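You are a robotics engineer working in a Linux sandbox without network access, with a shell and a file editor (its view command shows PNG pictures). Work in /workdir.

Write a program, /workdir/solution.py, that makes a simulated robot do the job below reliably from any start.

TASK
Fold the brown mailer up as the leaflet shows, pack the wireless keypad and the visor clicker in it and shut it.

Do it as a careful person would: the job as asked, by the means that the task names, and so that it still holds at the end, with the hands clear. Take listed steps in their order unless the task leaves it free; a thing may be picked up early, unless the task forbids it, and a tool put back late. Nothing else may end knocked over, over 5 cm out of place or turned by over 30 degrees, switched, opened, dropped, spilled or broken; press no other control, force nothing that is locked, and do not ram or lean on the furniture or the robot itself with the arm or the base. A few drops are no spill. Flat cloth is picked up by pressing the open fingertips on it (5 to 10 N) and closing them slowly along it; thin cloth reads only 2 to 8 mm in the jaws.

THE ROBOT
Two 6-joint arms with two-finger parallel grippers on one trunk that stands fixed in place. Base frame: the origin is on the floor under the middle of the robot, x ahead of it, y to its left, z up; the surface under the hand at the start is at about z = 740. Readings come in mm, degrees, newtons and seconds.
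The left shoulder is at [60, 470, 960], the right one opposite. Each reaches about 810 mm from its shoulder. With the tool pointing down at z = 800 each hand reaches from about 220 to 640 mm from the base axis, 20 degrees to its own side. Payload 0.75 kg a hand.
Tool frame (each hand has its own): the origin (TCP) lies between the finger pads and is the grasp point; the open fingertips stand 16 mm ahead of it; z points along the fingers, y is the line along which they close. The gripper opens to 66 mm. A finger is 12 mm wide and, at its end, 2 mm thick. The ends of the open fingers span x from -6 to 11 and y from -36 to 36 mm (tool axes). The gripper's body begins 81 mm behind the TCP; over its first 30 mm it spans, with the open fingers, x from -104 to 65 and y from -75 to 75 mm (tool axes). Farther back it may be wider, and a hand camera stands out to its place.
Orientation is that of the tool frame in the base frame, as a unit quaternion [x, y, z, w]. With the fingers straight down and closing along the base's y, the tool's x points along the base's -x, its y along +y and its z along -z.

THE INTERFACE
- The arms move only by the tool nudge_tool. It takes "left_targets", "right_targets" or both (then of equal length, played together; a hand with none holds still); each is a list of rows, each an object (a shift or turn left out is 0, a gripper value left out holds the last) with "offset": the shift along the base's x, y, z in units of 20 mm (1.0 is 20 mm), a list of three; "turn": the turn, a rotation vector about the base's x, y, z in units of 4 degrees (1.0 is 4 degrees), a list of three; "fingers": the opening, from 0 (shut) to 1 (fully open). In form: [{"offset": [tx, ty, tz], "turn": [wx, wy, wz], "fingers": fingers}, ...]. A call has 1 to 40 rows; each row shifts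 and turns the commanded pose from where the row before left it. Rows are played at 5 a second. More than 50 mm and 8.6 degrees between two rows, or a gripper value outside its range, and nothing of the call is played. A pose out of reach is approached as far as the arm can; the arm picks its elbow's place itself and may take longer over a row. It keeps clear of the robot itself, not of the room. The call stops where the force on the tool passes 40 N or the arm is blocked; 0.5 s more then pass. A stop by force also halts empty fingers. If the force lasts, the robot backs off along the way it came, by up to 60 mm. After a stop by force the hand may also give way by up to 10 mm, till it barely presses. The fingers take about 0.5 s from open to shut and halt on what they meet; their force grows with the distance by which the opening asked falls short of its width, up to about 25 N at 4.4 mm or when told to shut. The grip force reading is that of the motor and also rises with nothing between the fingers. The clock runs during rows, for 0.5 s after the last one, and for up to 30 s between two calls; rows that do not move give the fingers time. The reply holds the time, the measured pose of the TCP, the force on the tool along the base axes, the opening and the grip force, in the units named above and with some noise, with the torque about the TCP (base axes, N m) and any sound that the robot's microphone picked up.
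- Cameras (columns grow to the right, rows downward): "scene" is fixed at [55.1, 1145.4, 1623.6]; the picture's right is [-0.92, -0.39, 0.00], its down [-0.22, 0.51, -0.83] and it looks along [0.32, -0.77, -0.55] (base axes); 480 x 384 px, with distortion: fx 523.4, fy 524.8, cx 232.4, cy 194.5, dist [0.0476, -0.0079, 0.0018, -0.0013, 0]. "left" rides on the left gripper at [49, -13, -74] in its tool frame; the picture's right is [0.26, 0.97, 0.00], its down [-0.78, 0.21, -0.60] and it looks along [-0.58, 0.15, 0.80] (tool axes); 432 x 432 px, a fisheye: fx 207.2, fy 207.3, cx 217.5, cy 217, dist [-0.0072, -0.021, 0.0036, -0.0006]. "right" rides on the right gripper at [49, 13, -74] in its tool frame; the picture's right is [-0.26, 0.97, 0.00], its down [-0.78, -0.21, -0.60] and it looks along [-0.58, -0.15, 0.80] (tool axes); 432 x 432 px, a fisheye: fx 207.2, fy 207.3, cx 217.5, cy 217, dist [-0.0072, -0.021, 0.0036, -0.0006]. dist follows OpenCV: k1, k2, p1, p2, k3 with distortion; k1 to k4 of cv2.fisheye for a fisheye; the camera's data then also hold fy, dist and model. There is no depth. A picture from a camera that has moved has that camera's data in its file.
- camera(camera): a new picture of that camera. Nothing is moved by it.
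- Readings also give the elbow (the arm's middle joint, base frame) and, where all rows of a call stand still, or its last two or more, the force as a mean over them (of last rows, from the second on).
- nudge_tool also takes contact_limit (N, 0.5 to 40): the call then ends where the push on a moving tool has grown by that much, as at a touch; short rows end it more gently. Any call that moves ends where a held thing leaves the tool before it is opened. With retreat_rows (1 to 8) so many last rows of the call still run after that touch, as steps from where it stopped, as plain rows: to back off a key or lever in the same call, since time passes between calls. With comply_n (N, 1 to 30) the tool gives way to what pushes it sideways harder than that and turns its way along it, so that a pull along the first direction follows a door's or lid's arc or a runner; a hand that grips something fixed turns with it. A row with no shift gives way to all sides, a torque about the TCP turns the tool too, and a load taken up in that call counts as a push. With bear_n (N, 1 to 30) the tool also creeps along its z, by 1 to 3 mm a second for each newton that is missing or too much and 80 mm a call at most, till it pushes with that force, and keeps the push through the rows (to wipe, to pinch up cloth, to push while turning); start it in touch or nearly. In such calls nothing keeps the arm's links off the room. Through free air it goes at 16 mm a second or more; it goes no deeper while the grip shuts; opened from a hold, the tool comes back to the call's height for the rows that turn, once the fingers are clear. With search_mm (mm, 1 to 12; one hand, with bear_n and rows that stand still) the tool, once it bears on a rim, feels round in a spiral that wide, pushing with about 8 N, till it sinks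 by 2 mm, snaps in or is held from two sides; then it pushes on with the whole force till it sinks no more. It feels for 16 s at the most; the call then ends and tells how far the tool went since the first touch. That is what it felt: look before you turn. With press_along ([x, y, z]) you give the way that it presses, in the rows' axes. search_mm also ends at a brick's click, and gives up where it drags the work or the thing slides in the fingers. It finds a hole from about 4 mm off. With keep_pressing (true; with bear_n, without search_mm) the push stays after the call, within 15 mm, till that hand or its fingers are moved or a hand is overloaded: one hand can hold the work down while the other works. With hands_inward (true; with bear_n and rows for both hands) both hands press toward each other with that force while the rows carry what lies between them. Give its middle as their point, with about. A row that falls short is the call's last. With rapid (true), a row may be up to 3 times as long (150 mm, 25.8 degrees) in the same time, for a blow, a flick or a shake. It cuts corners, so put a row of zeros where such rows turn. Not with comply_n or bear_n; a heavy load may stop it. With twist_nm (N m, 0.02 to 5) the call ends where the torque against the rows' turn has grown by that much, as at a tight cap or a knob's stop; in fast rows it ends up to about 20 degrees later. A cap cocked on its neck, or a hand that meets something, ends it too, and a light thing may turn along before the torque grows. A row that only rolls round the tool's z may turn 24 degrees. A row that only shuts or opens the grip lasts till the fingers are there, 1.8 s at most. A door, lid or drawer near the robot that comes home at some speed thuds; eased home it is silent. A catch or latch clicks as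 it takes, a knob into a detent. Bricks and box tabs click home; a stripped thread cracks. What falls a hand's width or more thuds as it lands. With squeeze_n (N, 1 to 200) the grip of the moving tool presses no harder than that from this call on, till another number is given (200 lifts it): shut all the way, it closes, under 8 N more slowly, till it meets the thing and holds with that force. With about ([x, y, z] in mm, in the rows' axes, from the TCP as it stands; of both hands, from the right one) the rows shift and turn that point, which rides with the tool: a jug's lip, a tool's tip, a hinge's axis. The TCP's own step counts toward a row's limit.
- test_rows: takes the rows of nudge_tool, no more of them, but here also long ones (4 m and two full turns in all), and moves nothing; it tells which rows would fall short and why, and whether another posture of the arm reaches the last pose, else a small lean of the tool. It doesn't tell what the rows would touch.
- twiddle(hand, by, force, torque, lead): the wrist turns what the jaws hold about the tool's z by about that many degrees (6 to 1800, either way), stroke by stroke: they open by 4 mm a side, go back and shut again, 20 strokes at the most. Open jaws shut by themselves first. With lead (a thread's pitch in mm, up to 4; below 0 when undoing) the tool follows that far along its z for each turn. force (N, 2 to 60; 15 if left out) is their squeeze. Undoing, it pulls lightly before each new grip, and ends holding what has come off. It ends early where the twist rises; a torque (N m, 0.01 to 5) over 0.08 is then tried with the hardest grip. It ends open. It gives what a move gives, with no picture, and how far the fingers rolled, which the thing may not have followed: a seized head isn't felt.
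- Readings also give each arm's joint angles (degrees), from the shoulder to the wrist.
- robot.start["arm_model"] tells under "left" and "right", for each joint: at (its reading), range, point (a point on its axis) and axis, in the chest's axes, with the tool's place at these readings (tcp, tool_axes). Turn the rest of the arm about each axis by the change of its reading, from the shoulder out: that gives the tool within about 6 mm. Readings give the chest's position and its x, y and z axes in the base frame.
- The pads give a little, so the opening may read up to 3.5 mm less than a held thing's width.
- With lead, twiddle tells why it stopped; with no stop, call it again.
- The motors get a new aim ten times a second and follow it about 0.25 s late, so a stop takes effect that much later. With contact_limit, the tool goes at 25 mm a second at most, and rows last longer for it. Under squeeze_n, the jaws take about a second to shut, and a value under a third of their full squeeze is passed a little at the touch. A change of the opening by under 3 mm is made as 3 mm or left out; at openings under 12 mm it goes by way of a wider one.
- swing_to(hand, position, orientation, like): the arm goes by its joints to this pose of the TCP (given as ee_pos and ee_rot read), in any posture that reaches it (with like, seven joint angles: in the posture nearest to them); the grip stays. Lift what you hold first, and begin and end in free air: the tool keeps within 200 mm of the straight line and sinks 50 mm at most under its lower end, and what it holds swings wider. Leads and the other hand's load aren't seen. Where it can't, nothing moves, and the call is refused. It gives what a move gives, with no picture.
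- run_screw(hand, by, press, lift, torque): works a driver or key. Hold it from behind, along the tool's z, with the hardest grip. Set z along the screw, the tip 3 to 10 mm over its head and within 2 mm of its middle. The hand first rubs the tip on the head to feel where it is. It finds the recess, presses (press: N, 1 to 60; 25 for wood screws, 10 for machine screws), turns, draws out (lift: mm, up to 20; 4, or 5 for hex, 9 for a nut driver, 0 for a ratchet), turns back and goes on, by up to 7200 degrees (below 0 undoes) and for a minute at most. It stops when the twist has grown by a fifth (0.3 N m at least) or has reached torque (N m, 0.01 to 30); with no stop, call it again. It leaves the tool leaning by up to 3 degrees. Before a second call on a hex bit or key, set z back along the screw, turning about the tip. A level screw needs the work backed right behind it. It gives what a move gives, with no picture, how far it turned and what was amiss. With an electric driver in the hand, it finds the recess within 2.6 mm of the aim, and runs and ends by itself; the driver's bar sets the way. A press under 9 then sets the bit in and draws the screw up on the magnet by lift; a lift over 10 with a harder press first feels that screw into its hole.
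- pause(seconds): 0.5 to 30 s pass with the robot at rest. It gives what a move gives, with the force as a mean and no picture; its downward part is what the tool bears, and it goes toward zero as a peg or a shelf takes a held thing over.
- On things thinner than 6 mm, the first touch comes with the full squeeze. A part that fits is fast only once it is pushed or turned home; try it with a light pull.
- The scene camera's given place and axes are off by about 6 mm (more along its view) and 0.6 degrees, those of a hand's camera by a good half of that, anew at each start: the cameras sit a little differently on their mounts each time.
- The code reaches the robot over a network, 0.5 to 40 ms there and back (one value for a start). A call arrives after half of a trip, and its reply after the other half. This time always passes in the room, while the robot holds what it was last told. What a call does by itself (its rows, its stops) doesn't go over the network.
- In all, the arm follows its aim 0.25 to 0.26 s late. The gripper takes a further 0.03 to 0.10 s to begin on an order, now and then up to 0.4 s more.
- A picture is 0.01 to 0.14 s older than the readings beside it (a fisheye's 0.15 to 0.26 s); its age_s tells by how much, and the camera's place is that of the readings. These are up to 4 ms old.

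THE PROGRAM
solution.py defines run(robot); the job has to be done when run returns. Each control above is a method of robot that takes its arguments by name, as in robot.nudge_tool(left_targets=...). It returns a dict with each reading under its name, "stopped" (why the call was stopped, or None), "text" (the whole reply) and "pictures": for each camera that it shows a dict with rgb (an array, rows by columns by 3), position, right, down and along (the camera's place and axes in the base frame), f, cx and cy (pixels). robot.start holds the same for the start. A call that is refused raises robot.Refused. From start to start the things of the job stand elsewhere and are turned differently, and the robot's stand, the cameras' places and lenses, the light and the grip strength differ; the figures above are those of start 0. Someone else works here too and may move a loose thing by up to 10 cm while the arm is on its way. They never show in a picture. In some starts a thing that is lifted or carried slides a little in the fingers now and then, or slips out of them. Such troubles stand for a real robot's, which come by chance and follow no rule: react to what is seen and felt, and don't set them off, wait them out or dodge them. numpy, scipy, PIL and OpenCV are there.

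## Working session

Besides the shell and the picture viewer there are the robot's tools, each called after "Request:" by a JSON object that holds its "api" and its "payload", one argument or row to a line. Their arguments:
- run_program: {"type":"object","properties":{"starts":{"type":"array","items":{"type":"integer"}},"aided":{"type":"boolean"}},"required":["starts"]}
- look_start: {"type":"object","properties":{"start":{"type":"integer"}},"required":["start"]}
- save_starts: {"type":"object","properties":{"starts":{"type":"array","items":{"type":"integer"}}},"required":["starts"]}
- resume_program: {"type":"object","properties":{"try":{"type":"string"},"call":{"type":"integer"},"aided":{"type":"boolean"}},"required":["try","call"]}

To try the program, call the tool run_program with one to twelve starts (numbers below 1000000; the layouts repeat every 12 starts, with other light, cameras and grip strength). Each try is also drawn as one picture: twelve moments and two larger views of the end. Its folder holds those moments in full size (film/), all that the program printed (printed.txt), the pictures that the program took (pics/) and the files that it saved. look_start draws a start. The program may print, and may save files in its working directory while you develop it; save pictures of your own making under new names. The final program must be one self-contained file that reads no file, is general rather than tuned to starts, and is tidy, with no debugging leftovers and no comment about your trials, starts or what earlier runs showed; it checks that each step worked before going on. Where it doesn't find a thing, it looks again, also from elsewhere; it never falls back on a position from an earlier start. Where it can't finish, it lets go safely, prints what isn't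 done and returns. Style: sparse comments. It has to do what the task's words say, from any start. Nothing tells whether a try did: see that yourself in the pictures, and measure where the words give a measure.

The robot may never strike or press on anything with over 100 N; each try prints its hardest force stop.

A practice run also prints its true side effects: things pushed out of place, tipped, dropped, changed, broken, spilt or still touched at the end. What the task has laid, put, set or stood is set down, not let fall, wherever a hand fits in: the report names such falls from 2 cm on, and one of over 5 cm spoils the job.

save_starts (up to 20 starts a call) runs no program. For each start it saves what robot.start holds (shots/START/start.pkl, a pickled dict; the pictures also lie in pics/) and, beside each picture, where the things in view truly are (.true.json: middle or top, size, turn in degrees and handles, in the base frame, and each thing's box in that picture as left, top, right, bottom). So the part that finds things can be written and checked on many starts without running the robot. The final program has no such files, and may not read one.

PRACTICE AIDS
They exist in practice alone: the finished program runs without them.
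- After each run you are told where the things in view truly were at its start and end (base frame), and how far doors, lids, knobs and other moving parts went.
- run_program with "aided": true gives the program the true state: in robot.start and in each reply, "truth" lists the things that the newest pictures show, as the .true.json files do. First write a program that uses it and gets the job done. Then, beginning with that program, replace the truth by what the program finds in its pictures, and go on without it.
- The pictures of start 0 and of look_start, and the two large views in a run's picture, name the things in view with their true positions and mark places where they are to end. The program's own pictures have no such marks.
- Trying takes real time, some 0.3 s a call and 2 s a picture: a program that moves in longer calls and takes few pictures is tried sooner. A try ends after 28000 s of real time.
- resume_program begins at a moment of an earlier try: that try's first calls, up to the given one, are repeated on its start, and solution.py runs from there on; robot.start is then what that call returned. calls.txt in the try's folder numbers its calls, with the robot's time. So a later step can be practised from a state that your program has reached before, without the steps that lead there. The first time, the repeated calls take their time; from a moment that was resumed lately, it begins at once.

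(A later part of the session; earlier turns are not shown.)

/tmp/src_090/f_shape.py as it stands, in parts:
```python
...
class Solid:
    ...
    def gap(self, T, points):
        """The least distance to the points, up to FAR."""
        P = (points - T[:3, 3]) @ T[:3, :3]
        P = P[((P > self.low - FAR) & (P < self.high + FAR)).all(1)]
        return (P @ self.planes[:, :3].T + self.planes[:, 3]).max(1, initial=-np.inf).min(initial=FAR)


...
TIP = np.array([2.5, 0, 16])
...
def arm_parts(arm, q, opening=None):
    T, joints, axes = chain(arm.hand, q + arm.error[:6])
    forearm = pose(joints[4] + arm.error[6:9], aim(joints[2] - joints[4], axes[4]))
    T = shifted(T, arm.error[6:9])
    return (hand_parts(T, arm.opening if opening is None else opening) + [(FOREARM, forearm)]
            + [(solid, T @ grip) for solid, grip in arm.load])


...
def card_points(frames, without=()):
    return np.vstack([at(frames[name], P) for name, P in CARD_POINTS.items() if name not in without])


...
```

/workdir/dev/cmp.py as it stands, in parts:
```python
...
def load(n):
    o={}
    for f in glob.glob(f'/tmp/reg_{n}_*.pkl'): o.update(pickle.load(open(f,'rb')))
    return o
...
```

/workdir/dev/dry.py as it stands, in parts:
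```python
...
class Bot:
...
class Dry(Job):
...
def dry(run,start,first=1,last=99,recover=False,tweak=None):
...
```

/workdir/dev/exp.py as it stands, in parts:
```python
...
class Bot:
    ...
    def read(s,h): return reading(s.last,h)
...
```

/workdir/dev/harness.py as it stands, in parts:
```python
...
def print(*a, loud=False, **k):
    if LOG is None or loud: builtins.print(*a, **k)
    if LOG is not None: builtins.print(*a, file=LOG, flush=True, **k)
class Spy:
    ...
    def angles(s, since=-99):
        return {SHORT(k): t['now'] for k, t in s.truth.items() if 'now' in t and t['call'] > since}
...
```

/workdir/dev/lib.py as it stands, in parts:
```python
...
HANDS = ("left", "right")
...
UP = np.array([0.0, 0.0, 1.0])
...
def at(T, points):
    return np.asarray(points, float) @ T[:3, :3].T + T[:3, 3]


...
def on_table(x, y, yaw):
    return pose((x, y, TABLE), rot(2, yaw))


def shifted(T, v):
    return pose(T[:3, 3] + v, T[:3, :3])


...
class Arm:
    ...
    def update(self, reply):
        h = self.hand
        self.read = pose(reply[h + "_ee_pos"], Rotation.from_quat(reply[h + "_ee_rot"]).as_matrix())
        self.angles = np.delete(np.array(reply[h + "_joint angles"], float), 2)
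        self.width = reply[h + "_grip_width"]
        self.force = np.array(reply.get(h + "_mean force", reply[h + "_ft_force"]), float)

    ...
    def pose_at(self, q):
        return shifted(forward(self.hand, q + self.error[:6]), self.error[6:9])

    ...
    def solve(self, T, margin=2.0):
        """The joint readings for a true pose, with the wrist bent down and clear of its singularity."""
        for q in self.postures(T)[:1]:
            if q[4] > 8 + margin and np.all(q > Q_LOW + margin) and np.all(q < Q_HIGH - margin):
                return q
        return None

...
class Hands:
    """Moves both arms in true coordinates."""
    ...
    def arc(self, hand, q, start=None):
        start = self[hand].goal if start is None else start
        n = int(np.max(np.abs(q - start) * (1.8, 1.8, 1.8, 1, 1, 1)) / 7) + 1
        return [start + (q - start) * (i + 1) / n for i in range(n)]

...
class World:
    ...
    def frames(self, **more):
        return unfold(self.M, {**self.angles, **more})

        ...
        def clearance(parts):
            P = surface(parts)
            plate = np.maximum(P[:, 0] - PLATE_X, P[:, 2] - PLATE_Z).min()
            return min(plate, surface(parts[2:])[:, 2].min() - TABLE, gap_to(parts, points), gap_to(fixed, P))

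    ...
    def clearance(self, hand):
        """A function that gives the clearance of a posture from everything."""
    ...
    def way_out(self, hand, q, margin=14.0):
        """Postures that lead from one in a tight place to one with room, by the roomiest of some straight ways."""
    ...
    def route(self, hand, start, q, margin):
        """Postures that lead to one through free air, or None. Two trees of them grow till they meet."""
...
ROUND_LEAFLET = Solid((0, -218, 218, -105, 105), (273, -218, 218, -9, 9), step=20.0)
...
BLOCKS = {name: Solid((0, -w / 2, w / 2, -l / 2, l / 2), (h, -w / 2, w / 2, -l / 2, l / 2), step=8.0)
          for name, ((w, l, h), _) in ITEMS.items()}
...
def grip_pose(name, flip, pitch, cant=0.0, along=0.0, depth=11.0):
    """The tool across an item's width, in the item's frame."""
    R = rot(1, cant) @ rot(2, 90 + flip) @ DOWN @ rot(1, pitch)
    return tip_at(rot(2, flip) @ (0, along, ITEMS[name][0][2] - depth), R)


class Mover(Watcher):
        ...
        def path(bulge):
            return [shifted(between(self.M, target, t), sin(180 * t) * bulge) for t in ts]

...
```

```bash
cd /workdir; cat > dev/t52.py <<'E'
# re-plan the carry of 090_243 and report clearance along the joint path
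import sys;sys.path.insert(0,'/workdir/dev')
sys.argv=['x'];exec(open('/workdir/dev/dry.py').read().split("if __name__")[0])
C=pickle.load(open('/workdir/runs/090_start243/m/908.pkl','rb'));C0=pickle.load(open('/workdir/runs/090_start243/m/883.pkl','rb'))
R=Bot(C);H=Hands(R);W=Dry(H);W.__dict__.update(C0['world']);W.obstacles={k:(BLOCKS.get(k,ROUND_LEAFLET),T) for k,T in C['obstacles'].items()}
for h in HANDS: H[h].__dict__.update(C['arms'][h])
name,shape=C['world']['held'];print(shape,{k:round(v) for k,v in W.angles.items()})
H['left'].load=[(BLOCKS[name],inv(grip_pose(name,shape[0],shape[1],0,*shape[3:])))]
a=H['left'];q=a.goal.copy()
start=a.solve(shifted(on_table(597.6,186.6,-143.9)@grip_pose(name,*shape),37*UP))
print(start,q,a.opening)
cl=W.clearance('left');print(cl(start),cl(q))
for m in (14,7):
    r=W.route('left',start,q,m);print(m,r)
    if r: break
if not r:
    out,into=W.way_out('left',start),W.way_out('left',q)[::-1];r=out[1:]+W.route('left',out[-1],into[0],10)+into[1:]
card=card_points(W.frames())
for p0,p1 in zip([start]+r,r):
    print('leg')
    for p in H.arc('left',p1,p0):
        parts=arm_parts(a,p);g=[s.gap(T,card) for s,T in parts]
        print(p.round(0),at(inv(W.M)@a.pose_at(p),TIP).round(0),round(cl(p),1),np.round(g))
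E
timeout 200 python3 dev/t52.py; sed -n 1,38p src/f_shape.py
```

```text
(0, -12, 0, 0, 8.0) {'front': 88, 'back': 88, 'lid': 3, 'tuck': 0, 'left front ear': 90, 'left back ear': 90, 'left outer': 90, 'left top': 93, 'left inner': 87, 'left wing': 2, 'right front ear': 90, 'right back ear': 90, 'right outer': 90, 'right top': 93, 'right inner': 87, 'right wing': -1}
[ 25.7  55.4  50.7   4.7  66.3 -29. ] [ 64.9  32.2  84.9 -17.4  47.9 -16.2] 0.0
30.0 22.127750825769866
14 [array([ 25.5,  49.8,  46.8,   4.4,  75.8, -28.1]), array([ 22.6,  48.6,  38.5,   4.7,  85.5, -30. ]), array([ 24.1,  46.4,  35. ,   4.3,  91. , -27.9]), array([ 23.2,  51.8,  17.9,   4.6, 102.9, -27.5]), array([ 68. ,  24.3,  67.4, -14.4,  73.3, -20.2]), array([ 66.7,  28.8,  72.8, -15. ,  63.5, -19.1]), array([ 64.5,  30.7,  85.5, -17. ,  48.7, -17. ]), array([ 64.9,  32.2,  84.9, -17.4,  47.9, -16.2])]
leg
[ 26.  53.  49.   5.  71. -29.] [-219.  248.   84.] 30.0 [30. 30. 30. 30. 30. 30. 30. 30.]
[ 25.  50.  47.   4.  76. -28.] [-222.  245.  122.] 30.0 [30. 30. 30. 30. 30. 30. 30. 30.]
leg
[ 25.  49.  44.   4.  79. -29.] [-230.  250.  140.] 30.0 [30. 30. 30. 30. 30. 30. 30. 30.]
[ 24.  49.  41.   5.  82. -29.] [-239.  253.  159.] 30.0 [30. 30. 30. 30. 30. 30. 30. 30.]
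[ 23.  49.  39.   5.  86. -30.] [-248.  255.  177.] 30.0 [30. 30. 30. 30. 30. 30. 30. 30.]
leg
[ 24.  46.  35.   4.  91. -28.] [-238.  241.  216.] 30.0 [30. 30. 30. 30. 30. 30. 30. 30.]
leg
[ 24.  48.  32.   4.  93. -28.] [-239.  243.  224.] 30.0 [30. 30. 30. 30. 30. 30. 30. 30.]
[ 24.  49.  28.   4.  96. -28.] [-241.  243.  231.] 30.0 [30. 30. 30. 30. 30. 30. 30. 30.]
[ 24.  50.  25.   4.  98. -28.] [-242.  244.  238.] 30.0 [30. 30. 30. 30. 30. 30. 30. 30.]
[ 23.  51.  21.   5. 100. -28.] [-244.  244.  245.] 30.0 [30. 30. 30. 30. 30. 30. 30. 30.]
[ 23.  52.  18.   5. 103. -27.] [-247.  243.  251.] 30.0 [30. 30. 30. 30. 30. 30. 30. 30.]
leg
[ 27.  50.  22.   3. 101. -27.] [-220.  229.  253.] 30.0 [30. 30. 30. 30. 30. 30. 30. 30.]
[ 30.  48.  25.   2.  98. -26.] [-194.  214.  254.] 30.0 [30. 30. 30. 30. 30. 30. 30. 30.]
[ 34.  45.  29.   0.  96. -26.] [-169.  196.  256.] 30.0 [30. 30. 30. 30. 30. 30. 30. 30.]
[ 37.  43.  33.  -1.  94. -25.] [-146.  177.  257.] 30.0 [30. 30. 30. 30. 30. 30. 30. 30.]
[ 40.  41.  37.  -3.  92. -25.] [-125.  157.  258.] 30.0 [30. 30. 30. 30. 30. 30. 30. 30.]
[ 44.  39.  41.  -4.  89. -24.] [-105.  135.  259.] 30.0 [30. 30. 30. 30. 30. 30. 30. 30.]
[ 47.  37.  45.  -6.  87. -24.] [-86. 112. 259.] 30.0 [30. 30. 30. 30. 30. 30. 30. 30.]
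[ 51.  35.  48.  -7.  85. -23.] [-70.  88. 260.] 21.4 [30. 30. 30. 30. 30. 30. 30. 21.]
[ 54.  33.  52.  -9.  82. -22.] [-55.  62. 260.] 18.5 [30. 30. 30. 30. 30. 30. 30. 18.]
[ 58.  31.  56. -10.  80. -22.] [-42.  36. 260.] 24.8 [30. 30. 30. 30. 30. 30. 30. 25.]
[ 61.  29.  60. -12.  78. -21.] [-31.  10. 261.] 30.0 [30. 30. 30. 30. 30. 30. 30. 30.]
[ 65.  26.  64. -13.  76. -21.] [-21. -17. 260.] 30.0 [30. 30. 30. 30. 30. 30. 30. 30.]
[ 68.  24.  67. -14.  73. -20.] [-14. -45. 260.] 30.0 [30. 30. 30. 30. 30. 30. 30. 30.]
leg
[ 67.  27.  70. -15.  68. -20.] [ -9. -37. 227.] 30.0 [30. 30. 30. 30. 30. 30. 30. 30.]
[ 67.  29.  73. -15.  63. -19.] [ -6. -30. 194.] 30.0 [30. 30. 30. 30. 30. 30. 30. 30.]
leg
[ 66.  29.  76. -16.  60. -19.] [-10. -26. 174.] 30.0 [30. 30. 30. 30. 30. 30. 30. 30.]
[ 66.  30.  79. -16.  56. -18.] [-15. -23. 153.] 30.0 [30. 30. 30. 30. 30. 30. 30. 30.]
[ 65.  30.  82. -16.  52. -18.] [-22. -21. 134.] 22.2 [30. 30. 22. 30. 30. 30. 30. 30.]
[ 65.  31.  86. -17.  49. -17.] [-29. -20. 114.] 21.2 [30. 30. 21. 30. 30. 30. 30. 29.]
leg
[ 65.  32.  85. -17.  48. -16.] [-24. -21. 104.] 22.1 [30. 30. 22. 30. 30. 30. 30. 22.]


# ------------------------------------------------------- the hand's shape

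class Solid:
    """A convex body, from slices (z, x from, x to, y from, y to)."""

    def __init__(self, *slices, step=15.0):
        rings = np.array([[(a, c, z), (b, c, z), (b, d, z), (a, d, z)] for z, a, b, c, d in slices], float)
        self.slices, corners = slices, rings.reshape(-1, 3)
        self.low, self.high = corners.min(0), corners.max(0)
        self.planes = np.unique(ConvexHull(corners).equations.round(3), axis=0)
        edges = [*zip(corners, np.roll(rings, 1, 1).reshape(-1, 3)), *zip(corners[:-4], corners[4:])]
        self.points = np.unique(np.vstack([np.linspace(a, b, int(norm(b - a) / step) + 2) for a, b in edges]), axis=0)

    def gap(self, T, points):
        """The least distance to the points, up to FAR."""
        P = (points - T[:3, 3]) @ T[:3, :3]
        P = P[((P > self.low - FAR) & (P < self.high + FAR)).all(1)]
        return (P @ self.planes[:, :3].T + self.planes[:, 3]).max(1, initial=-np.inf).min(initial=FAR)


FAR = 30.0
FINGER = Solid((16, -3, 8, 0, 2), (0, -6.5, 11.5, 0, 8.5), (-25, -15.5, 21, 0, 18), (-52, -26, 31.5, 1, 26),
               (-73, -17, 25, 3, 25), step=8.0)
BODY = [Solid((-72, -14, 25, -76, 76), (-101, -14, 25, -76, 76)),
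        Solid((-72, 25, 62, -24, 24), (-83, 25, 67, -24, 24), (-93, 25, 60, -24, 24)),
        Solid((-80, -37, 20, -20, 20), (-135, -37, 20, -22, 22), (-230, -30, 30, -32, 32)),
        Solid((-98, -112, -106, -23, 23), (-120, -123, -37, -23, 23), (-143, -78, -37, -23, 23))]
FOREARM = Solid((0, -32, 32, -35, 35), (330, -32, 32, -35, 35), step=25.0)
TIP = np.array([2.5, 0, 16])


def hand_parts(T, opening):
    """The hand's solids with their poses; the two fingers come first."""
    return [(FINGER, T @ pose((0, s * opening / 2, 0), np.diag([1.0, s, 1]))) for s in (1, -1)] + [(b, T) for b in BODY]
```

```bash
cd /workdir; grep -h -A1 "^Trying\|^Looking" runs/090_start{298,118,119,134,212,276}/log.txt | cut -c1-200; echo; grep "put_in:" runs/0{79,80,82,88,89,90}_*/log.txt | grep "box=\|lid=" | cut -c1-170 | head -40
```

```text
Trying to bring the mailer within reach: a hand is blocked
   ^ at 86 ['make_room', 'clear', 'set_aside', 'pick', 'sink', 'move', 'follow', 'run', 'send', 'play', 'lose_track']
--
Trying to pack the clicker: the left hand does not feel what it is to press
   ^ at 918 ['pack', 'put_in', 'pick', 'draw_near', 'bear']
--
Trying to roll the left side wall in: the left side wall does not stay up
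   ^ at 654 ['side_wall']
--
Trying to roll the left side wall in: the left side wall does not stay up
   ^ at 735 ['side_wall']
--
Trying to roll the left side wall in: the left side wall does not stay up
   ^ at 865 ['side_wall']
--
Trying to roll the left side wall in: the left side wall does not stay up
   ^ at 950 ['side_wall']
--
Trying to roll the left side wall in: the left side wall does not stay up
   ^ at 1033 ['side_wall']
--
Trying to raise the back wall: a hand is blocked
   ^ at 233 ['back_wall', 'go', 'run', 'send', 'play', 'lose_track']
--
Trying to raise the back wall: the back wall does not stay up
   ^ at 368 ['back_wall']
--
Trying to bring the mailer within reach: a hand is blocked
   ^ at 135 ['make_room', 'slide', 'run', 'send', 'play', 'lose_track']
--
Trying to raise the back wall: a hand is blocked
   ^ at 269 ['back_wall', 'go', 'run', 'send', 'play', 'lose_track']
--
Trying to roll the right side wall in: the right side wall does not lift
   ^ at 624 ['side_wall', 'raise_side']
--
Trying to raise the back wall: a hand is blocked
   ^ at 215 ['back_wall', 'lift', 'hook', 'go', 'run', 'send', 'play', 'lose_track']

runs/090_start243/log.txt:[908] put_in: TILT 4 box=270,-14,-80 back=91 Linner=88 Lwing=-1 lid=39 tuck=1 | saw  0.21 OFF lid=3/39 FIT [24.9 70.6] -9.4
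runs/090_start243/log.txt:[962] put_in: box=283,-1,-78 lid=28 | saw  0.61  
runs/090_start243/log.txt:[1074] put_in: TILT 18 box=410,42,-87 lid=29 | saw  0.12  FIT [ 17.7 -55.5] -0.7
```

```bash
cd /workdir; sed -n '/MARK 6/,/MARK 7/p' runs/090_start119/log.txt | cut -c1-220; cat src/l_fold.py
```

```text
MARK 6 call 557 t 1018 cpu 72
[569] hold_middle: box=379,-42,-90 | saw  0.65 OFF Lbe=89/66 
  hook z 1.3 in 0.9 up -13.4 3.6
[582] hooked: Ltop=10 | l tip [144.6  -4.3  85. ] aim [150.1  -0.   85. ] F [ 1.7 -1.5 -5.1] w 66.0
[587] lift: box=379,-43,-90 | saw Louter=2 Ltop=4 Linner=4 0.62 OFF Lbe=88/66 
  hook z 1.3 in -1.5 up -14.7 3.6
[599] hooked: box=380,-43,-91 back=86 Linner=14 Louter=16 Ltop=34 | l tip [145.7  -3.6  81.3] aim [148.2  -0.   83.5] F [ 1.4 -0.9 -6.6] w 66.0
[604] lift: back=88 Lbe=67 Linner=0 Louter=0 Ltop=12 | saw Louter=2 Ltop=5 Linner=4 0.65 OFF Lbe=88/67 
  choose left (10, 90) 17.6
[620] raise_side: front=89 Lbe=71 Linner=1 Louter=6 Ltop=29 Rinner=90 Rtop=89 | saw Louter=8 Ltop=12 Linner=14 0.66 OFF Lbe=87/71 Ltop=12/29 
[638] raise_side: Linner=2 Louter=7 | saw Louter=10 Ltop=12 Linner=16 0.64 OFF Lbe=87/71 Ltop=12/29 
[654] raise_side: Lbe=72 | saw Louter=9 Ltop=12 Linner=15 0.65 OFF Lbe=86/72 Ltop=12/29 
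Trying to roll the left side wall in: the left side wall does not stay up
   ^ at 654 ['side_wall']
[657] failed:  | l tip [225.  -42.4 213.4] aim [225.6 -42.3 212. ] F [-3.8  6.5  0.3] w 66.0
[663] recover:  | saw Louter=12 Ltop=8 Linner=16 back=88 0.65  
[671] recover:  | saw Louter=9 Ltop=16 Linner=14 back=88 0.73  
[684] hold_middle:  | saw  0.65 OFF Ltop=16/29 
[703] raise_side:  | saw Louter=10 Ltop=12 Linner=15 0.68 OFF Ltop=12/29 
[719] raise_side: Lbe=73 | saw Louter=10 Ltop=12 Linner=16 0.67 OFF Ltop=12/29 
[735] raise_side:  | saw Louter=10 Ltop=12 Linner=16 0.67 OFF Ltop=12/29 
Trying to roll the left side wall in: the left side wall does not stay up
   ^ at 735 ['side_wall']
[738] failed:  | l tip [225.2 -44.5 215.2] aim [225.6 -41.9 212. ] F [-3.4  6.4  0.3] w 65.8
[744] recover:  | saw Louter=11 Ltop=10 Linner=16 back=88 0.67  
[752] recover:  | saw Louter=9 Ltop=14 Linner=17 back=88 0.74 OFF Linner=17/2 Ltop=14/29 
[767] hold_middle:  | saw  0.64 OFF Ltop=13/29 
  choose left (-8, 0, 0) -5.3
[781] ear: Lbe=88 Linner=3 Lwing=3 Louter=6 Ltop=30 lid=1 | saw Lbe=86 Lfe=86 back=88 0.64 OFF Ltop=13/30 
[801] move_to: box=374,-34,-89 Ltop=29 Rtop=90 | saw  0.74 OFF Linner=16/3 Ltop=14/29 
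[814] hold_middle: box=375,-33,-89 | saw  0.67 OFF Ltop=13/29 
[833] raise_side: Linner=2 Louter=12 | saw Louter=14 Ltop=11 Linner=16 0.70  
[849] raise_side: box=374,-34,-89 Louter=13 | saw Louter=15 Ltop=12 Linner=16 0.71  
[865] raise_side: Louter=14 Rtop=89 | saw Louter=16 Ltop=12 Linner=15 0.70  
Trying to roll the left side wall in: the left side wall does not stay up
   ^ at 865 ['side_wall']
[868] failed:  | l tip [226.7 -45.3 214.8] aim [225.6 -42.1 212. ] F [-3.7  5.8  0.3] w 65.8
[874] recover:  | saw Louter=17 Ltop=12 Linner=15 back=88 0.67  
[882] recover:  | saw Louter=15 Ltop=23 Linner=8 back=88 0.73  
[896] hold_middle: box=375,-33,-89 | saw  0.66  
[913] raise_side: back=89 | saw Louter=17 Ltop=12 Linner=16 0.71  
[933] raise_side: Louter=15 | saw Louter=18 Ltop=12 Linner=16 0.70  
[950] raise_side: front=90 Louter=16 | saw Louter=18 Ltop=13 Linner=15 0.71  
Trying to roll the left side wall in: the left side wall does not stay up
   ^ at 950 ['side_wall']
[953] failed:  | l tip [225.6 -44.4 214.5] aim [225.5 -42.3 212. ] F [-3.4  6.   0.3] w 66.0
[959] recover:  | saw Louter=19 Ltop=13 Linner=15 back=88 0.68  
[967] recover:  | saw Louter=17 Ltop=16 Linner=15 back=88 0.73  
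[981] hold_middle: box=375,-32,-89 | saw  0.65 OFF Ltop=15/29 
[998] raise_side: Rwing=0 | saw Louter=19 Ltop=12 Linner=16 0.69  
[1017] raise_side: Lfe=86 Louter=18 | saw Louter=19 Ltop=12 Linner=16 0.69  
[1033] raise_side: box=375,-33,-89 | saw Louter=20 Ltop=12 Linner=16 0.69  
Trying to roll the left side wall in: the left side wall does not stay up
   ^ at 1033 ['side_wall']
[1036] failed:  | l tip [227.  -44.7 213.4] aim [225.7 -41.9 212. ] F [-3.7  5.9  0.2] w 66.0
[1042] recover:  | saw Louter=21 Ltop=13 Linner=16 back=88 0.68  
[1051] recover:  | saw Louter=19 Ltop=15 Linner=17 back=88 0.72 OFF Linner=17/2 Ltop=15/29 
[1065] hold_middle: box=376,-32,-89 | saw  0.64 OFF Ltop=14/29 
[1083] raise_side: Linner=3 Louter=36 Ltop=30 | saw Louter=37 Ltop=15 Linner=18 0.69 OFF Ltop=15/30 
[1109] curl: Lfe=88 Linner=8 Louter=76 Ltop=96 Rinner=86 Rtop=94 | l tip [86.1 -5.  64.1] aim [83.5 -0.  63.1] F [-4.3  5.5  3.3] w 0.0
[1124] curl_side: Lfe=86 Linner=3 Louter=45 Ltop=56 Rtop=93 | saw Louter=45 Ltop=45 Linner=15 back=88 front=88 0.73  
  [1143] ODD stopped in row 32 (left hand): the held thing left the tool; the commanded pose is now the measured one
  [1145] ODD stopped in row 2 (left hand): the held thing left the tool; the commanded pose is now the measured one
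[1151] u5: box=377,-33,-89 Lbe=90 Lfe=90 Linner=48 Louter=90 Ltop=99 lid=0 | l tip [71.2 -7.2 23.3] aim [72.2 -8.  25. ] F [ 5.7 -2.7  3.2] w 37.4
[1155] close: box=377,-31,-89 Linner=112 Ltop=68 Rtop=94 | l tip [ 85.9 -10.5  23.2] aim [85.5 -8.  26.2] F [-11.9   5.2  -0. ] w 8.6
  [1157] ODD heard: click, click
[1160] S10: Linner=100 Ltop=80 | l tip [ 86.7 -10.9  12. ] aim [ 85.9 -10.5  16.7] F [-5.   3.9 13.8] w 9.4
[1170] side_wall: Linner=99 | saw Louter=91 Ltop=66 Linner=121 0.71 OFF Linner=121/99 Ltop=66/80 
[1200] side_wall: box=377,-32,-89 back=90 Linner=86 Ltop=94 Rinner=85 | saw  0.67  
MARK 7 call 1200 t 2212 cpu 135


# ------------------------------------------------------ folding the walls

CREEP = 8  # seconds for which a crease is held so that it keeps more of its bend


class Builder(Mover):
    """Steps two to five of the leaflet."""

    def __init__(self, hands):
        super().__init__(hands)
        self.bending, self.done, self.strokes = (), set(), Counter()
        self.clicks = {}  # how many had been heard before each side wall was rolled

    def wait(self, seconds):
        self.hands.wait(seconds)

    def stays(self, name, good, least):
        """Whether a crease keeps enough of its bend; less will do once it has had three strokes."""
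        return self.angle(name) >= (good if self.strokes[self.named(name)] < 3 else least)

    def begin(self, hand, *creases):
        """Notes which creases a hand is about to bend, and brings the mailer back if it has drifted."""
        self.employ(hand)
        self.bending = [self.named(name) for name in creases]
        for _ in range(2):
            if self.astray(self.spot) and self.angle("lid") < 13:
                self.park(*HANDS)
                try:
                    self.move_to(self.spot)
                except Trouble as trouble:
                    print("The mailer stays where it is:", trouble)
                    break
        self.employ(hand)

    def move_to(self, target):
        """Slides the mailer, by a finished side wall if it has one."""
        H = self.hands
        if not self.locked:
            self.slide([between(self.M, target, t) for t in np.linspace(0, 1, 17)])
            return self.see()

        def grip(tilt, slant):
            return tip_at(np.array([85.0, -12, 44]), rot(1, tilt) @ rot(0, slant) @ lean(0, 180, -90))

        hand = min(self.locked, key=lambda h: SIDE[h] * self.M[1, 3])
        self.employ(hand)
        T = grip(*self.choose(hand, stances((0,), (12, 20, 28)), lambda *s: [(grip(*s), {})], 40.0))
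        self.reach(hand, shifted(T, 30 * UP), 15 * UP, 40.0)
        self.go(hand, [T])
        if 6 < H.grip(hand, 0.0) < 16:
            H.joint_path(hand, [target @ inv(self.M) @ self.placed(T)])
            self.M = target
            self.go(hand, [shifted(T, 2 * UP), T])
            H.settle(hand, 1.5, 2)
        H.grip(hand, 40.0)
        self.go(hand, [shifted(T, 55 * UP)])
        self.see()

    def lift(self, stroke, creases, high):
        """Hooks a flap up till it stays off the table. Returns whether it does."""
        for lowest in (-4, 1, -0.5, 2):  # a finger that has sunk beside the table may catch on its edge
            self.hook(*stroke, lowest)
            self.see(*creases)
            if high():
                return True
            if self.astray(self.spot, 14, 4.5):
                raise Trouble("the mailer has slipped")
        return False

    def back_wall(self):
        H, hand, creases = self.hands, "right", ("back", "right back ear")
        self.begin(hand, *creases)
        if not self.stays("back", 70, 60):
            self.hold(55, -30, 43, 89, 38)
            self.see()
            if self.angle("back") < 5.5 and not self.lift(BACK_HOOK, creases, lambda: self.angle("back") > 5.5):
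                raise Trouble("the back wall does not lift")
            self.strokes["back"] += 1
            first = max(self.angle("back") - 20, 0)
            T, z = fork_pose(first, 66, 146, 44), 0.0
            self.reach(hand, shifted(T, 0 if first else 9 * UP), (25, 0, 0) if first else 40 * UP, 66.0)
            if not first:
                H.touch(hand)
                z = max(self.fingertip(hand, -UP)[2], -3) + 1.5
            self.go(hand, [shifted(T, (z + 1) * UP)] + [shifted(fork_pose(first, 66, x, 44), z * UP) for x in (140, 72)], 5)
            for low, high, opening in ((first + 10, 70, 66), (70, 112, 9), (112, 130, 30)):
                H[hand].opening, angles = opening, np.linspace(low, high, 7)
                self.go(hand, [fork_pose(a, opening) for a in angles], 8, [arc_point(0, (0, 1, 0), a + 90, a / 18) for a in angles])
            self.wait(CREEP)
            T = fork_pose(75, 30)
            self.go(hand, [fork_pose(a, 30) for a in (115, 100, 85)] + [T, shifted(T, (0, 12, 0)), shifted(T, (80, 15, 35))])
            self.angles["back"] = 73.0
            self.see(*creases)
            self.let_go(self.holder)
        if not self.stays("back", 70, 60):
            raise Trouble("the back wall does not stay up")

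    def front_wall(self):
        hand, crease, way, stance = "right", (60, -HALF_Y, 0), (0, -1, 0), (-11, -90)
        creases = "front", "left front ear", "right front ear"
        self.begin(hand, *creases)
        if self.angle("front") < 14:
            self.hold(-50, -8, 43, -9, 228)
            self.see()
            if not self.lift(FRONT_HOOK, ["front"], lambda: self.angle("front") > 14):
                raise Trouble("the front wall does not lift")
            self.let_go(self.holder)

        def opening(angle):
            return float(np.interp(angle, (100, 130), (66, 30)))

        def shove(angle):
            return shove_pose(crease, way, stance, angle, WALL, min(16, angle / 2.5), 14, opening(angle))

        if not self.stays("front", 88, 76):
            self.begin(hand, *creases)
            self.hold(-15, 33, 30, 37, 140)
            self.see("front")
            self.strokes["front"] += 1
            forth, back = np.linspace(max(self.angle("front"), 20), 160, 22), np.arange(160, 69, -10)
            self.reach(hand, shifted(shove(forth[0]), (0, -9, 0)), 30 * UP, 66.0)
            self.go(hand, [shove(a) for a in forth], 8, [arc_point(0, way, a + 90, min(a / 20, 6)) for a in forth],
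                    [opening(a) for a in forth])
            self.wait(CREEP)
            self.go(hand, [shove(a) for a in back] + [hook_pose(crease, way, stance, 75, 85, pitch=15)], 8, None,
                    [opening(a) for a in back] + [66])
            self.angles.update(zip(creases, (95.0, -40.0, -40.0)))
            self.park(*HANDS)
            self.see(*creases, "back")
        if not self.stays("front", 88, 76):
            raise Trouble("the front wall does not stay up")

    def ear(self, name):
        hand, now = self.worker, self.mirrored(self.angles)

        def push(angle, *change):
            return ear_pose({**now, name: angle}, name, change)

        def face(angle):
            return unfold(np.eye(4), {**now, name: angle})[name][:3, 2]

        def plan(*change):
            return ([(shifted(push(first, *change), back - 7 * face(first)), {})]
                    + [(push(a, *change), {name: a}) for a in (first, 50, 100, 142)])

        first = self.angle(name)
        back = np.array([18, 0, 28]) - 3 * face(first)
        change = self.choose(hand, stances((0, -8, -16, 8, -24), (0, -10, 10), (0, -20, 20, -45)), plan, 0.0, [name], 1.0)
        self.reach(hand, shifted(push(first, *change), -7 * face(first)), back)
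        angles = np.linspace(first, 142, 18)
        self.go(hand, [push(a, *change) for a in angles], 8, [face(a) * max(a, 0) / 45 for a in angles])
        self.wait(CREEP)
        self.go(hand, [push(a, *change) for a in np.linspace(142, 65, 8)] + [shifted(push(65, *change), (25, 0, 25))])
        self.angles[self.named(name)] = 84.0
        self.see(*EARS, name.split()[1])

    def ears(self, hand):
        self.park(*HANDS)
        self.begin(hand, *EARS, "back", "front")
        for name in EARS:
            if self.angle(name) < 78:
                self.hold_middle()
                self.ear(name)
            if self.angle(name) < 70:
                raise Trouble(f"the {self.named(name)} does not stay in")

    def hold_middle(self):
        if not self.hands[self.holder].holding:
            self.hold(*((-23, -9, 11, 53, 143) if self.locked else (-18, -15, 24, 0, 177)), 20)
            self.see()

    def hold_wall(self):
        self.bear(self.holder, tip_at(np.array([-76.0, 0, 66]), lean(45, 0, -90)), 12, (-10, 0, 15))

    @property
    def side(self):
        return [self.angle(name) for name in SIDE_CREASES]

    def curl_stance(self, rows, r):
        def plan(*stance):
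            return [(curl_pose(*row, r, *stance), side_angles(row)) for row in rows]

        return self.choose(self.worker, stances((0, 10, -10), (90, -90)), plan, 0.0, SIDE_CREASES, 1.0)

    def raise_side(self):
        """Lifts the side's flap and bends it up at its foot."""
        hand = self.worker
        if edge_height(self.side) < 14 and not self.lift(SIDE_HOOK, SIDE_CREASES, lambda: edge_height(self.side) > 14):
            raise Trouble(f"the {hand} side wall does not lift")
        first = np.interp(edge_height(self.side), [edge_height(row) for row in RAISE[:3]], (0, 1, 2))
        rows = [row_at(RAISE, u) for u in np.linspace(first + 0.2, 4, 16)]
        stance = self.curl_stance(rows[::5], None)
        T = curl_pose(*self.side, 30, None, *stance)
        self.reach(hand, shifted(T, (9, 0, -2)), (12, 0, 30))
        self.go(hand, [T] + [curl_pose(*row, None, *stance) for row in rows], 6)
        self.wait(4)
        poses = [curl_pose(*row_at(RAISE, u), None, *stance) for u in np.linspace(4, 1.7, 8)]
        self.go(hand, poses + [shifted(poses[-1], (25, 0, 0))])
        self.angles.update(self.mirrored(side_angles((48, 4, 15))))
        self.see(*SIDE_CREASES, closely=True)

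    def curl_side(self):
        """Bends the narrow top of the side wall, which would else stay straight."""
        H, hand = self.hands, self.worker
        stance = self.curl_stance(CURL, 15)
        self.reach(hand, shifted(curl_pose(*self.side, 48, 15, *stance), -6 * inner_face(self.side)), (45, 0, 10))
        rows = [row_at(CURL, u) for u in np.linspace(np.clip((self.side[0] - 50) / 40, 0.1, 1), 4, 17)]
        forces = [inner_face(row) * (4 if i < 4 else 9) for i, row in enumerate(rows)]
        self.go(hand, [curl_pose(*row, 15, *stance) for row in rows], 4, forces)
        self.snap('curl')  # DEV
        self.wait(CREEP)
        T = self.planned(H[hand].target)
        self.go(hand, [shifted(T, (12, 0, 12)), shifted(T, (60, 0, 25))], 5)
        self.angles.update(self.mirrored(side_angles((50, 34, 12))))
        self.done.add(hand + " top")
        self.park(*HANDS)
        self.see(*SIDE_CREASES, "back", "front", closely=True)

    def hold_upright(self):
        """Holds the mailer by its far back ear, which also pulls the back wall upright."""
        H, hand, R, first = self.hands, self.holder, lean(58, 15, 0), self.angle("back")
        T = ear_press_pose(first, R)
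        self.reach(hand, shifted(T, 6 * UP), (-10, 0, 25))
        H.touch(hand)
        sunk = (at(self.planned(H[hand].T), TIP) - at(T, TIP))[2] * UP
        poses = [shifted(ear_press_pose(a, R), sunk) for a in np.linspace(first, 82.5, 8)]
        self.go(hand, poses, 4, [-f * UP for f in np.linspace(6, 12, 8)])
        self.angles.update(self.mirrored({"back": 85.5, "left back ear": 70.0}))
        for _ in range(4):
            self.see("back", "left back ear")
            if 87 < self.angle("back") < 90.5:
                break
            self.pull_ear(np.clip(88.5 - self.angle("back"), -4, 5))
        if self.angle("back") < 79:
            raise Trouble("the back wall does not come upright")

    def pull_ear(self, degrees):
        """Moves the hand on the ear on round the back wall's crease."""
        T = self.planned(self.hands[self.holder].target)
        self.go(self.holder, [shifted(T, np.cross((np.radians(degrees), 0, 0), at(T, TIP) - (0, HALF_Y, 0)))], 4, [-12 * UP])

    def roll_side(self):
        """Rolls the inner wall over the ears and brings it against the outer one."""
        hand, (rise, top, inner) = self.worker, self.side
        if top + inner < 85:
            first = min(np.interp(sum(self.side) + 15, ROLL[:, :3].sum(1), np.arange(len(ROLL))), 1.9)
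            steps = [roll_pose(*self.side, 14, 40)] + [roll_pose(*row_at(ROLL, u)) for u in np.linspace(first, 5, 18)[1:]]
            back = -28 * inner_face(self.side) + 15 * UP
        else:  # a wall that has sprung back is first pushed upright from outside
            steps = [(shove_pose((HALF_X, -8, 0), (1, 0, 0), (12, -90), a, WALL + 6, 12 + (90 - a) / 7, 12), 66.0)
                     for a in np.linspace(rise - 9, 92, 8)]
            steps += [roll_pose(*row) for row in np.linspace((90, top, inner - 8, 12, -3), ROLL[-1], 7)]
            back = -50 * steps[0][0][:3, 2]
            if not self.locked:
                self.pull_ear(9)
        poses, openings = zip(*steps)
        self.reach(hand, shifted(poses[0], 0.3 * back), 0.7 * back, openings[0])
        self.go(hand, poses, 6, None, openings)
        self.angles.update(self.mirrored(side_angles((90, 72, 108))))
        if not self.locked and top + inner < 85:
            self.pull_ear(7.5)  # the near back ear must be well down for the wall to close over it
        self.wait(CREEP)
        self.snap('u5')  # DEV
        T, wide, openings = poses[-1], openings[-1], np.linspace(openings[-1], 11, 7)[1:]
        out = T[:3, 1] * np.sign(T[0, 1])
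        self.go(hand, [shifted(T, out * (wide - o) / 2) for o in openings], 3, [-4 * UP] * 6, openings)

    def seat_side(self, clicks):
        """Pinches the wall flat and strokes it downward till its tabs click into their slots."""
        H, hand = self.hands, self.worker
        for _ in range(3):
            width = H.grip(hand, 0.0)
            self.snap('close')  # DEV
            if not 11.5 < width < 25:
                break
            H.grip(hand, width + 7)
            T = self.planned(H[hand].T)
            self.go(hand, [shifted(T, (0, 0, max(18 - at(T, TIP)[2], -9)))], 3, [-3 * UP])
        T = self.planned(H[hand].T)
        for share, squeeze in ((0.4, 10), (0.7, 15), (0.7, 200)):
            if H.clicks == clicks and width < 25:
                if squeeze == 15 and not self.locked:
                    H.grip(hand, width + 7)
                    self.pull_ear(4)
                H.grip(hand, 0.0, squeeze_n=squeeze)
                self.go(hand, [shifted(T, share * (7 - at(T, TIP)[2]) * UP)], 3, [(-2, 0, -min(squeeze, 17))])
                self.wait(1)
                self.snap(f'S{squeeze}')  # DEV
                H.press(hand, 0)
        H.grip(hand, min(width + 32, 66), squeeze_n=200)
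        self.go(hand, [shifted(T, 70 * UP)])

    def pinch_side(self):
        """Takes a side wall that is rolled in already between the fingers."""
        T = tip_at(np.array([HALF_X - 4, -8, 30]), rot(0, 12) @ lean(0, 180, -90))
        if not self.locked:
            self.pull_ear(5)
        self.reach(self.worker, shifted(T, (-8, 0, 45)), 15 * UP, 66.0)
        self.go(self.worker, [shifted(T, (-8, 0, 0))])
        self.go(self.worker, [T], 2, None, [20.0])

    def side_wall(self, hand):
        H = self.hands
        if self.locked and self.angles[hand + " outer"] < 33:
            self.ears(hand)  # holding the mailer by an ear turns that out, where it would jam the wall
        self.begin(hand, *SIDE_CREASES, "back")
        if hand not in self.locked:
            for _ in range(3):
                if self.side[0] < 33:
                    self.hold_middle()
                    self.raise_side()
            if self.side[0] < 33:
                raise Trouble(f"the {hand} side wall does not stay up")
            if hand + " top" not in self.done:
                if self.locked:
                    self.park(self.holder)
                self.hold_wall() if self.locked else self.hold_middle()
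                self.curl_side()
            self.hold_wall() if self.locked else self.hold_upright()
            clicks = self.clicks.setdefault(hand, H.clicks)
            self.roll_side() if sum(self.side) < 225 else self.pinch_side()
            self.seat_side(clicks)
            if H.clicks > clicks:
                self.angles.update(self.mirrored(side_angles((90, 82, 98))))
            self.see(*SIDE_CREASES, closely=H.clicks == clicks, unsure=H.clicks == clicks)
            if H.clicks == clicks or self.side[0] < 66:
                raise Trouble(f"the {hand} side wall does not lock")
            self.locked += (hand,)
        self.bear(hand, tip_at(np.array([76.0, 0, 67]), lean(45, 180, 90)), 15, (10, 0, 15))
        H.press(hand, 27)
        self.wait(1)
        self.angles.update(self.mirrored({**side_angles((90, 93, 87)), **dict.fromkeys(EARS, 90.0), "back": 88.5, "front": 88.5}))
        self.park(*HANDS)
        self.see()
```

```bash
cd /workdir; grep -n "RAISE\b" src/*.py | head; grep -n "^RAISE" -B6 -A50 src/f_shape.py; cat src/h_touch.py
```

```text
src/h_touch.py:234:RAISE = np.array([(0, 2, 10, 30), (15, 6, 25, 30), (45, 6, 25, 33), (70, 6, 25, 36), (90, 6, 25, 40)], float)
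src/l_fold.py:192:        first = np.interp(edge_height(self.side), [edge_height(row) for row in RAISE[:3]], (0, 1, 2))
src/l_fold.py:193:        rows = [row_at(RAISE, u) for u in np.linspace(first + 0.2, 4, 16)]
src/l_fold.py:199:        poses = [curl_pose(*row_at(RAISE, u), None, *stance) for u in np.linspace(4, 1.7, 8)]


# ------------------------------------------------------ touching the card
# Strokes are planned in the mailer's frame as if the right hand worked and the left one held.

def finger_tip(R, opening, way):
    """The pad's end of the finger that stands farthest along a way."""
    return TIP + (0, opening / 2 * np.sign(R[:, 1] @ way), 0)


def arc_point(crease, way, angle, r):
    return np.asarray(crease, float) + r * (cos(angle) * np.asarray(way, float) + sin(angle) * UP)


def row_at(table, u):
    return [np.interp(u, np.arange(len(table)), column) for column in table.T]


class Folder(World):
    """Reaching for the card, holding it and pushing it."""

    worker, holder = "right", "left"

    def employ(self, hand):
        self.worker, self.holder = hand, OTHER[hand]

    @property
    def frame(self):
        return self.M @ np.diag([SIDE[self.worker], 1, 1, 1])

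    def placed(self, T):
        return self.frame @ T @ np.diag([1, SIDE[self.worker], 1, 1])

    def planned(self, T):
        return inv(self.frame) @ T @ np.diag([1, SIDE[self.worker], 1, 1])

    def named(self, name):
        side, _, rest = name.partition(" ")
        return OTHER[side] + " " + rest if rest and self.worker == "left" else name

    def mirrored(self, angles):
        return {self.named(name): angle for name, angle in angles.items()}

    def angle(self, name):
        return self.angles.get(self.named(name), 0.0)

    def rate(self, hand, steps, opening=0.0, touch=(), room=None):
        """The least clearance along steps of (pose, crease angles); the fingers may meet the touched panels."""
        arm, room, worst, last = self.hands[hand], room or self.room(hand), FAR, None
        touch = [self.named(name) for name in touch]
        path = [arm.solve(self.placed(T), 3) for T, _ in steps]
        for q, (_, angles) in zip(path, steps):
            if q is None or last is not None and np.abs(q - last).max() > 170:
                return -np.inf
            parts, frames, last = arm_parts(arm, q, opening), self.frames(**self.mirrored(angles)), q
            worst = min(worst, room(parts), gap_to(parts[:2], card_points(frames, touch)) + 3,
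                        gap_to(parts[2:7], card_points(frames)) - 3, q[4], 1.5 * (163 - q[2]), 3 * (q[2] - 17))
        return worst

    def choose(self, hand, options, plan, opening=0.0, touch=(), enough=3.0):
        """The first option whose plan leaves enough room, or else the roomiest."""
        room, best, most = self.room(hand), None, -7.0
        for option in options:
            gap = self.rate(hand, plan(*option), opening, touch, room)
            if gap > most:
                best, most = option, gap
            if gap >= enough:
                break
        if best is None:
            raise Trouble(f"the {hand} hand has no room")
        if best != options[0] or most < enough: print('  choose', hand, best, round(most, 1))  # DEV
        return best

    def reach(self, hand, T, back, opening=0.0):
        """Brings a hand exactly to a pose, from a little way back."""
        H = self.hands
        if H[hand].opening != opening:
            if H.grip(hand, opening) > opening + 1.7 and not opening:
                raise Trouble(f"the {hand} hand has caught something")
        self.travel(hand, H.joint_path(hand, [self.placed(shifted(T, back))])[0])
        H.move(hand, self.placed(T), 8)
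        H.settle(hand)

    def go(self, hand, poses, step=8.0, forces=None, openings=None, brace=0.0):
        """Moves through poses, with a force exerted and an opening at each. The other hand may brace against it."""
        H, path, extras = self.hands, [], [np.r_[self.hands[hand].push, self.hands[hand].opening]]
        for i, T in enumerate(poses):
            line = H.line(hand, self.placed(T), step, path[-1] if path else None)
            path += line
            extra = np.r_[self.frame[:3, :3] @ (np.zeros(3) if forces is None else forces[i]),
                          H[hand].opening if openings is None else openings[i]]
            extras += list(np.linspace(extras[-1], extra, len(line) + 1)[1:])
        extras = np.array(extras[1:])
        paths, pushes, mate = {hand: H.joint_path(hand, path)}, {hand: extras[:, :3]}, H[OTHER[hand]]
        if brace:
            paths[mate.hand], pushes[mate.hand] = [mate.goal] * len(path), mate.push * UP - brace * extras[:, :3] * (1, 1, 0)
        H.run(paths, 1, pushes, openings={hand: extras[:, 3]})

    def trace(self, hand, poses, openings=None, most=16.0):
        """Moves through poses one by one, pushing as hard as it takes to keep up with them."""
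        arm = self.hands[hand]
        force = self.frame[:3, :3].T @ arm.push
        for i, T in enumerate(poses):
            for _ in range(3):
                arm.goal, arm.way = arm.q, np.zeros(6)
                self.go(hand, [T], 20, [force], openings and [openings[i]])
                miss = at(arm.target, TIP) - at(arm.T, TIP)
                force = force + 0.6 * self.frame[:3, :3].T @ arm.stiffness() @ miss
                force *= min(1, most / (norm(force) + 1e-9))
                if norm(miss) < 3.5:
                    break
            if norm(miss) > 14:
                raise Trouble(f"the {hand} hand is held back")
            if _ == 2: print('   trace', i, self.frame[:3, :3].T @ miss, force)  # DEV

    def bear(self, hand, T, newtons, back=(0, 0, 30)):
        """Sets the shut fingers on something and presses down."""
        self.reach(hand, shifted(T, 5 * UP), back)
        if not self.hands.touch(hand):
            raise Trouble(f"the {hand} hand does not feel what it is to press")
        self.hands.press(hand, newtons, True)

    def hold(self, x, y, tilt, toward, roll, newtons=19, shifts=((0, 0),), later=()):
        """Holds the mailer down by its floor, clear of where its flaps are now and will be later."""
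        def plan(shift, *stance):
            return [(tip_against(np.array([x + shift[0], y + shift[1], CARD]), -UP, lean(*stance)), angles) for angles in ({}, *later)]

        options = stances(shifts, (tilt, tilt + 5, tilt - 5), (toward, toward - 10, toward + 10), (roll, roll - 15, roll + 15))
        self.bear(self.holder, plan(*self.choose(self.holder, options, plan, 0.0, ["floor"]))[0][0], newtons)

    def let_go(self, hand):
        self.hands.press(hand, 0)
        self.hands.move(hand, shifted(self.hands[hand].target, 25 * UP), 8)

    def park(self, *hands):
        for hand in sorted(hands, key=lambda h: self.hands[h].push.any()):
            if self.hands[hand].push.any():
                self.let_go(hand)
            self.look_from(hand, self.lookout(hand))

    def look_from(self, hand, q):
        arm = self.hands[hand]
        if np.abs(arm.goal - q).max() > 4 or arm.lost:
            self.travel(hand, q, still=1)
        if arm.opening < 66 and not arm.load:
            self.hands.grip(hand, 66.0)

    def fingertip(self, hand, way):
        T = self.planned(self.hands[hand].T)
        return at(T, finger_tip(T[:3, :3], self.hands[hand].opening, way))

    def hook(self, crease, way, length, top, stance, preload, curl, lowest):
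        """Lifts a flap off the table by the friction of a pad on its edge, and lets it go again."""
        H, hand, way = self.hands, self.worker, np.asarray(way, float)
        self.reach(hand, hook_pose(crease, way, stance, 0, length + 4, 7), 35 * UP, 66.0)
        down = 0.45 * preload * UP * H.touch(hand, most=14)
        z = max(self.fingertip(hand, way)[2], -4 if down.any() else lowest)
        toward = (self.fingertip(self.holder, way) - self.fingertip(hand, way)) * (1, 1, 0)
        skew = toward / abs(toward @ way) + way  # a push straight at the holding hand does not turn the mailer
        self.go(hand, [hook_pose(crease, way, stance, 0, r, z) for r in (length + 1, length - 2)], 2,
                [-down - 3 * way, -down + (preload + 1) * (skew - way)], brace=0.4)
        r = np.clip((self.fingertip(hand, way) - crease) @ way, length - 6, length + 2)
        angles = np.r_[np.degrees(np.array([0, 1.5, 3]) / length), np.linspace(350 / length, top, 9)]
        loads = np.interp(angles, (25, 60), (preload, 0.45 * preload))
        forces = [arc_point(0, way, a, -f) + f * cos(a) * skew + arc_point(0, way, a + 90, a / 18) for a, f in zip(angles, loads)]
        self.go(hand, [hook_pose(crease, way, stance, a, r - curl * min(a / 26, 1) ** 2, z) for a in angles], 6, forces, brace=0.5)
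        p = self.fingertip(hand, way) - crease; print(f'  hook z {z:.1f} in {r - length:.1f} up {np.hypot(p @ way, p[2] - z) - length:.1f}', down[2])  # DEV
        if curl: self.snap('hooked', ('scene',))  # DEV
        T = hook_pose(crease, way, stance, 30, length + 26, z, 10)
        self.go(hand, [hook_pose(crease, way, stance, top, length + 7, z), T, shifted(T, 45 * UP)], brace=1.0)


FINGERS = surface([(Solid(*FINGER.slices, step=2.0), T) for _, T in hand_parts(np.eye(4), 0)[:2]])


def behind(angles, name, xy, R):
    """The pose in which the shut fingers, their tip at a place of the blank, meet a panel's outer face."""
    F = unfold(np.eye(4), angles)[name]
    T = tip_at(at(F, (*xy, 0)), R)
    P = at(inv(F) @ T, FINGERS)
    return shifted(T, -F[:3, 2] * P[depth_in(PANELS[name][3], P[:, :2]) > 0, 2].max(initial=0))


def behind_edge(angle, length, pitch, depth):
    """The angle and radius of a fingertip whose face, at a pitch, bears on a flap's edge."""
    slant = min(angle + pitch, 90)
    r, lag = length - 3 - depth * sin(slant), depth * cos(slant) + CARD / 2
    return angle - heading((r, lag)), np.hypot(r, lag)


def shove_pose(crease, way, stance, angle, length, pitch=14.0, depth=14.0, opening=66.0):
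    """The open hand with its outer finger behind a flap's edge."""
    return hook_pose(crease, way, stance, *behind_edge(angle, length, pitch, depth), CARD / 2, pitch, opening)


def hook_pose(crease, way, stance, angle, r, z=0.0, pitch=None, opening=66.0):
    """The open hand with its outer fingertip on an arc round a crease. A stance is a lean along the crease and a roll."""
    sideways, roll = stance
    pitch = 9 + 0.35 * min(angle, 32) if pitch is None else pitch
    R = turn(np.cross(UP, way) * pitch) @ turn(np.multiply(way, sideways)) @ lean(0, heading(np.negative(way)), roll)
    return tip_at(arc_point(crease, way, angle, r) + z * UP, R, finger_tip(R, opening, way))


# The back wall's angle: the fork's slope against it, its slant toward the lid and how far its roll trails.
FORK = np.array([(0, 30, 0, 0), (10, 30, 0, 9), (20, 27, 0, 6), (40, 20, 8, 5), (60, 10, 14, 5), (70, 3, 18, 2),
                 (85, -6, 21, 0), (105, -8, 22, 4), (112, -8, 23, 10), (132, -13, 28, 38)], float)


def fork_pose(angle, opening=66.0, x=74.0, r=45.0):
    """The right hand, coming from the side, with one finger under the back wall."""
    slope, slant, trail = [np.interp(angle, FORK[:, 0], column) for column in FORK.T[1:]]
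    along, face, across = [arc_point(0, (0, 1, 0), angle + a, 1) for a in (0, 90, 90 - trail)]
    R = aim(-cos(slope) * (sin(slant) * along + (cos(slant), 0, 0)) - sin(slope) * face, across)
    return tip_at(r * along - CARD / 2 * face + (x, HALF_Y, CARD / 2), R, finger_tip(R, opening, -face))


# An ear's angle, and the tilt, heading and roll of the finger that pushes it.
EARS = {"right back ear": np.array([(0, 52, 175, 40), (145, 46, 158, 40)], float),
        "right front ear": np.array([(-45, 28, 198, 66), (30, 50, 177, 66)], float)}


def ear_pose(angles, name, change):
    stance = [np.interp(angles[name], EARS[name][:, 0], column) for column in EARS[name].T[1:]]
    return behind(angles, name, (123, 76.5 if "back" in name else -76.5), lean(*np.add(stance, change)))


def wing_pose(angles, change):
    return behind(angles, "right wing", (118, 166), lean(*np.add((70, 206 - 0.3 * angles["right wing"], 82), change)))


SIDE_CREASES = ("right outer", "right top", "right inner")

# The side wall's three creases, the tool's tilt, and the room left behind the outer wall.
RAISE = np.array([(0, 2, 10, 30), (15, 6, 25, 30), (45, 6, 25, 33), (70, 6, 25, 36), (90, 6, 25, 40)], float)
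CURL = np.array([(50, 4, 24, 48), (90, 6, 30, 45), (91, 14, 40, 42), (90, 45, 45, 38), (75, 70, 45, 34)], float)
ROLL = np.array([(50, 42, 18, 14, 40), (68, 55, 30, 14, 22), (88, 75, 32, 12, 1), (90, 86, 36, 6, -3),
                 (90, 88, 48, 0, -3), (90, 90, 56, -5, 1)], float)


def side_angles(row):
    return dict(zip(SIDE_CREASES, row))


def edge_height(row):
    return np.dot((60.8, 7, 58.7), sin(np.cumsum(row[:3])))


def inner_face(row):
    return arc_point(0, (1, 0, 0), sum(row[:3]) + 90, 1)


def curl_pose(rise, top, inner, tilt, r=None, slant=0.0, roll=90.0, y=0.0):
    """The shut hand with its leading finger on the inner wall: on its face at a radius, or else behind its edge."""
    F, R = unfold(np.eye(4), side_angles((rise, top, inner)))["right inner"], rot(1, tilt) @ rot(0, slant) @ lean(0, 180, roll)
    out = R[:, 1] * np.sign(R[0, 1])
    if r:
        lead = at(F, (156.3 + r, y, 0))
    else:
        lead = arc_point(at(F, (156.3, y, CARD / 2)), (1, 0, 0), *behind_edge(rise + top + inner, 58.7, tilt - 21, 13))
    lead += out * 2 * (out @ F[:3, 2] < 0)
    lead[2] = max(lead[2], 5)
    return tip_at(lead, R)


def roll_pose(rise, top, inner, tilt, slack, r=48.0, slant=12.0, y=-8.0):
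    """The pose and opening with one finger on the inner wall and the other behind the outer one."""
    T, F = curl_pose(rise, top, inner, tilt, r, slant, -90, y), unfold(np.eye(4), side_angles([rise]))["right outer"]
    out = T[:3, 1] * np.sign(T[0, 1])
    opening = np.clip((F[:3, 3] - at(T, TIP)) @ F[:3, 2] / min(out @ F[:3, 2], -0.01) + slack, 0, 64)
    return shifted(T, out * opening / 2), opening


def ear_press_pose(back, R, r=40.0):
    """The shut fingers lying across the sloping edge of the far back ear."""
    edge = at(unfold(np.eye(4), {"back": back, "left back ear": 88})["left back ear"], (-85 - r, 132 - 0.625 * r, CARD / 2))
    return tip_at(edge + 5.5 * UP, R, TIP - (0, 0, 12))
```

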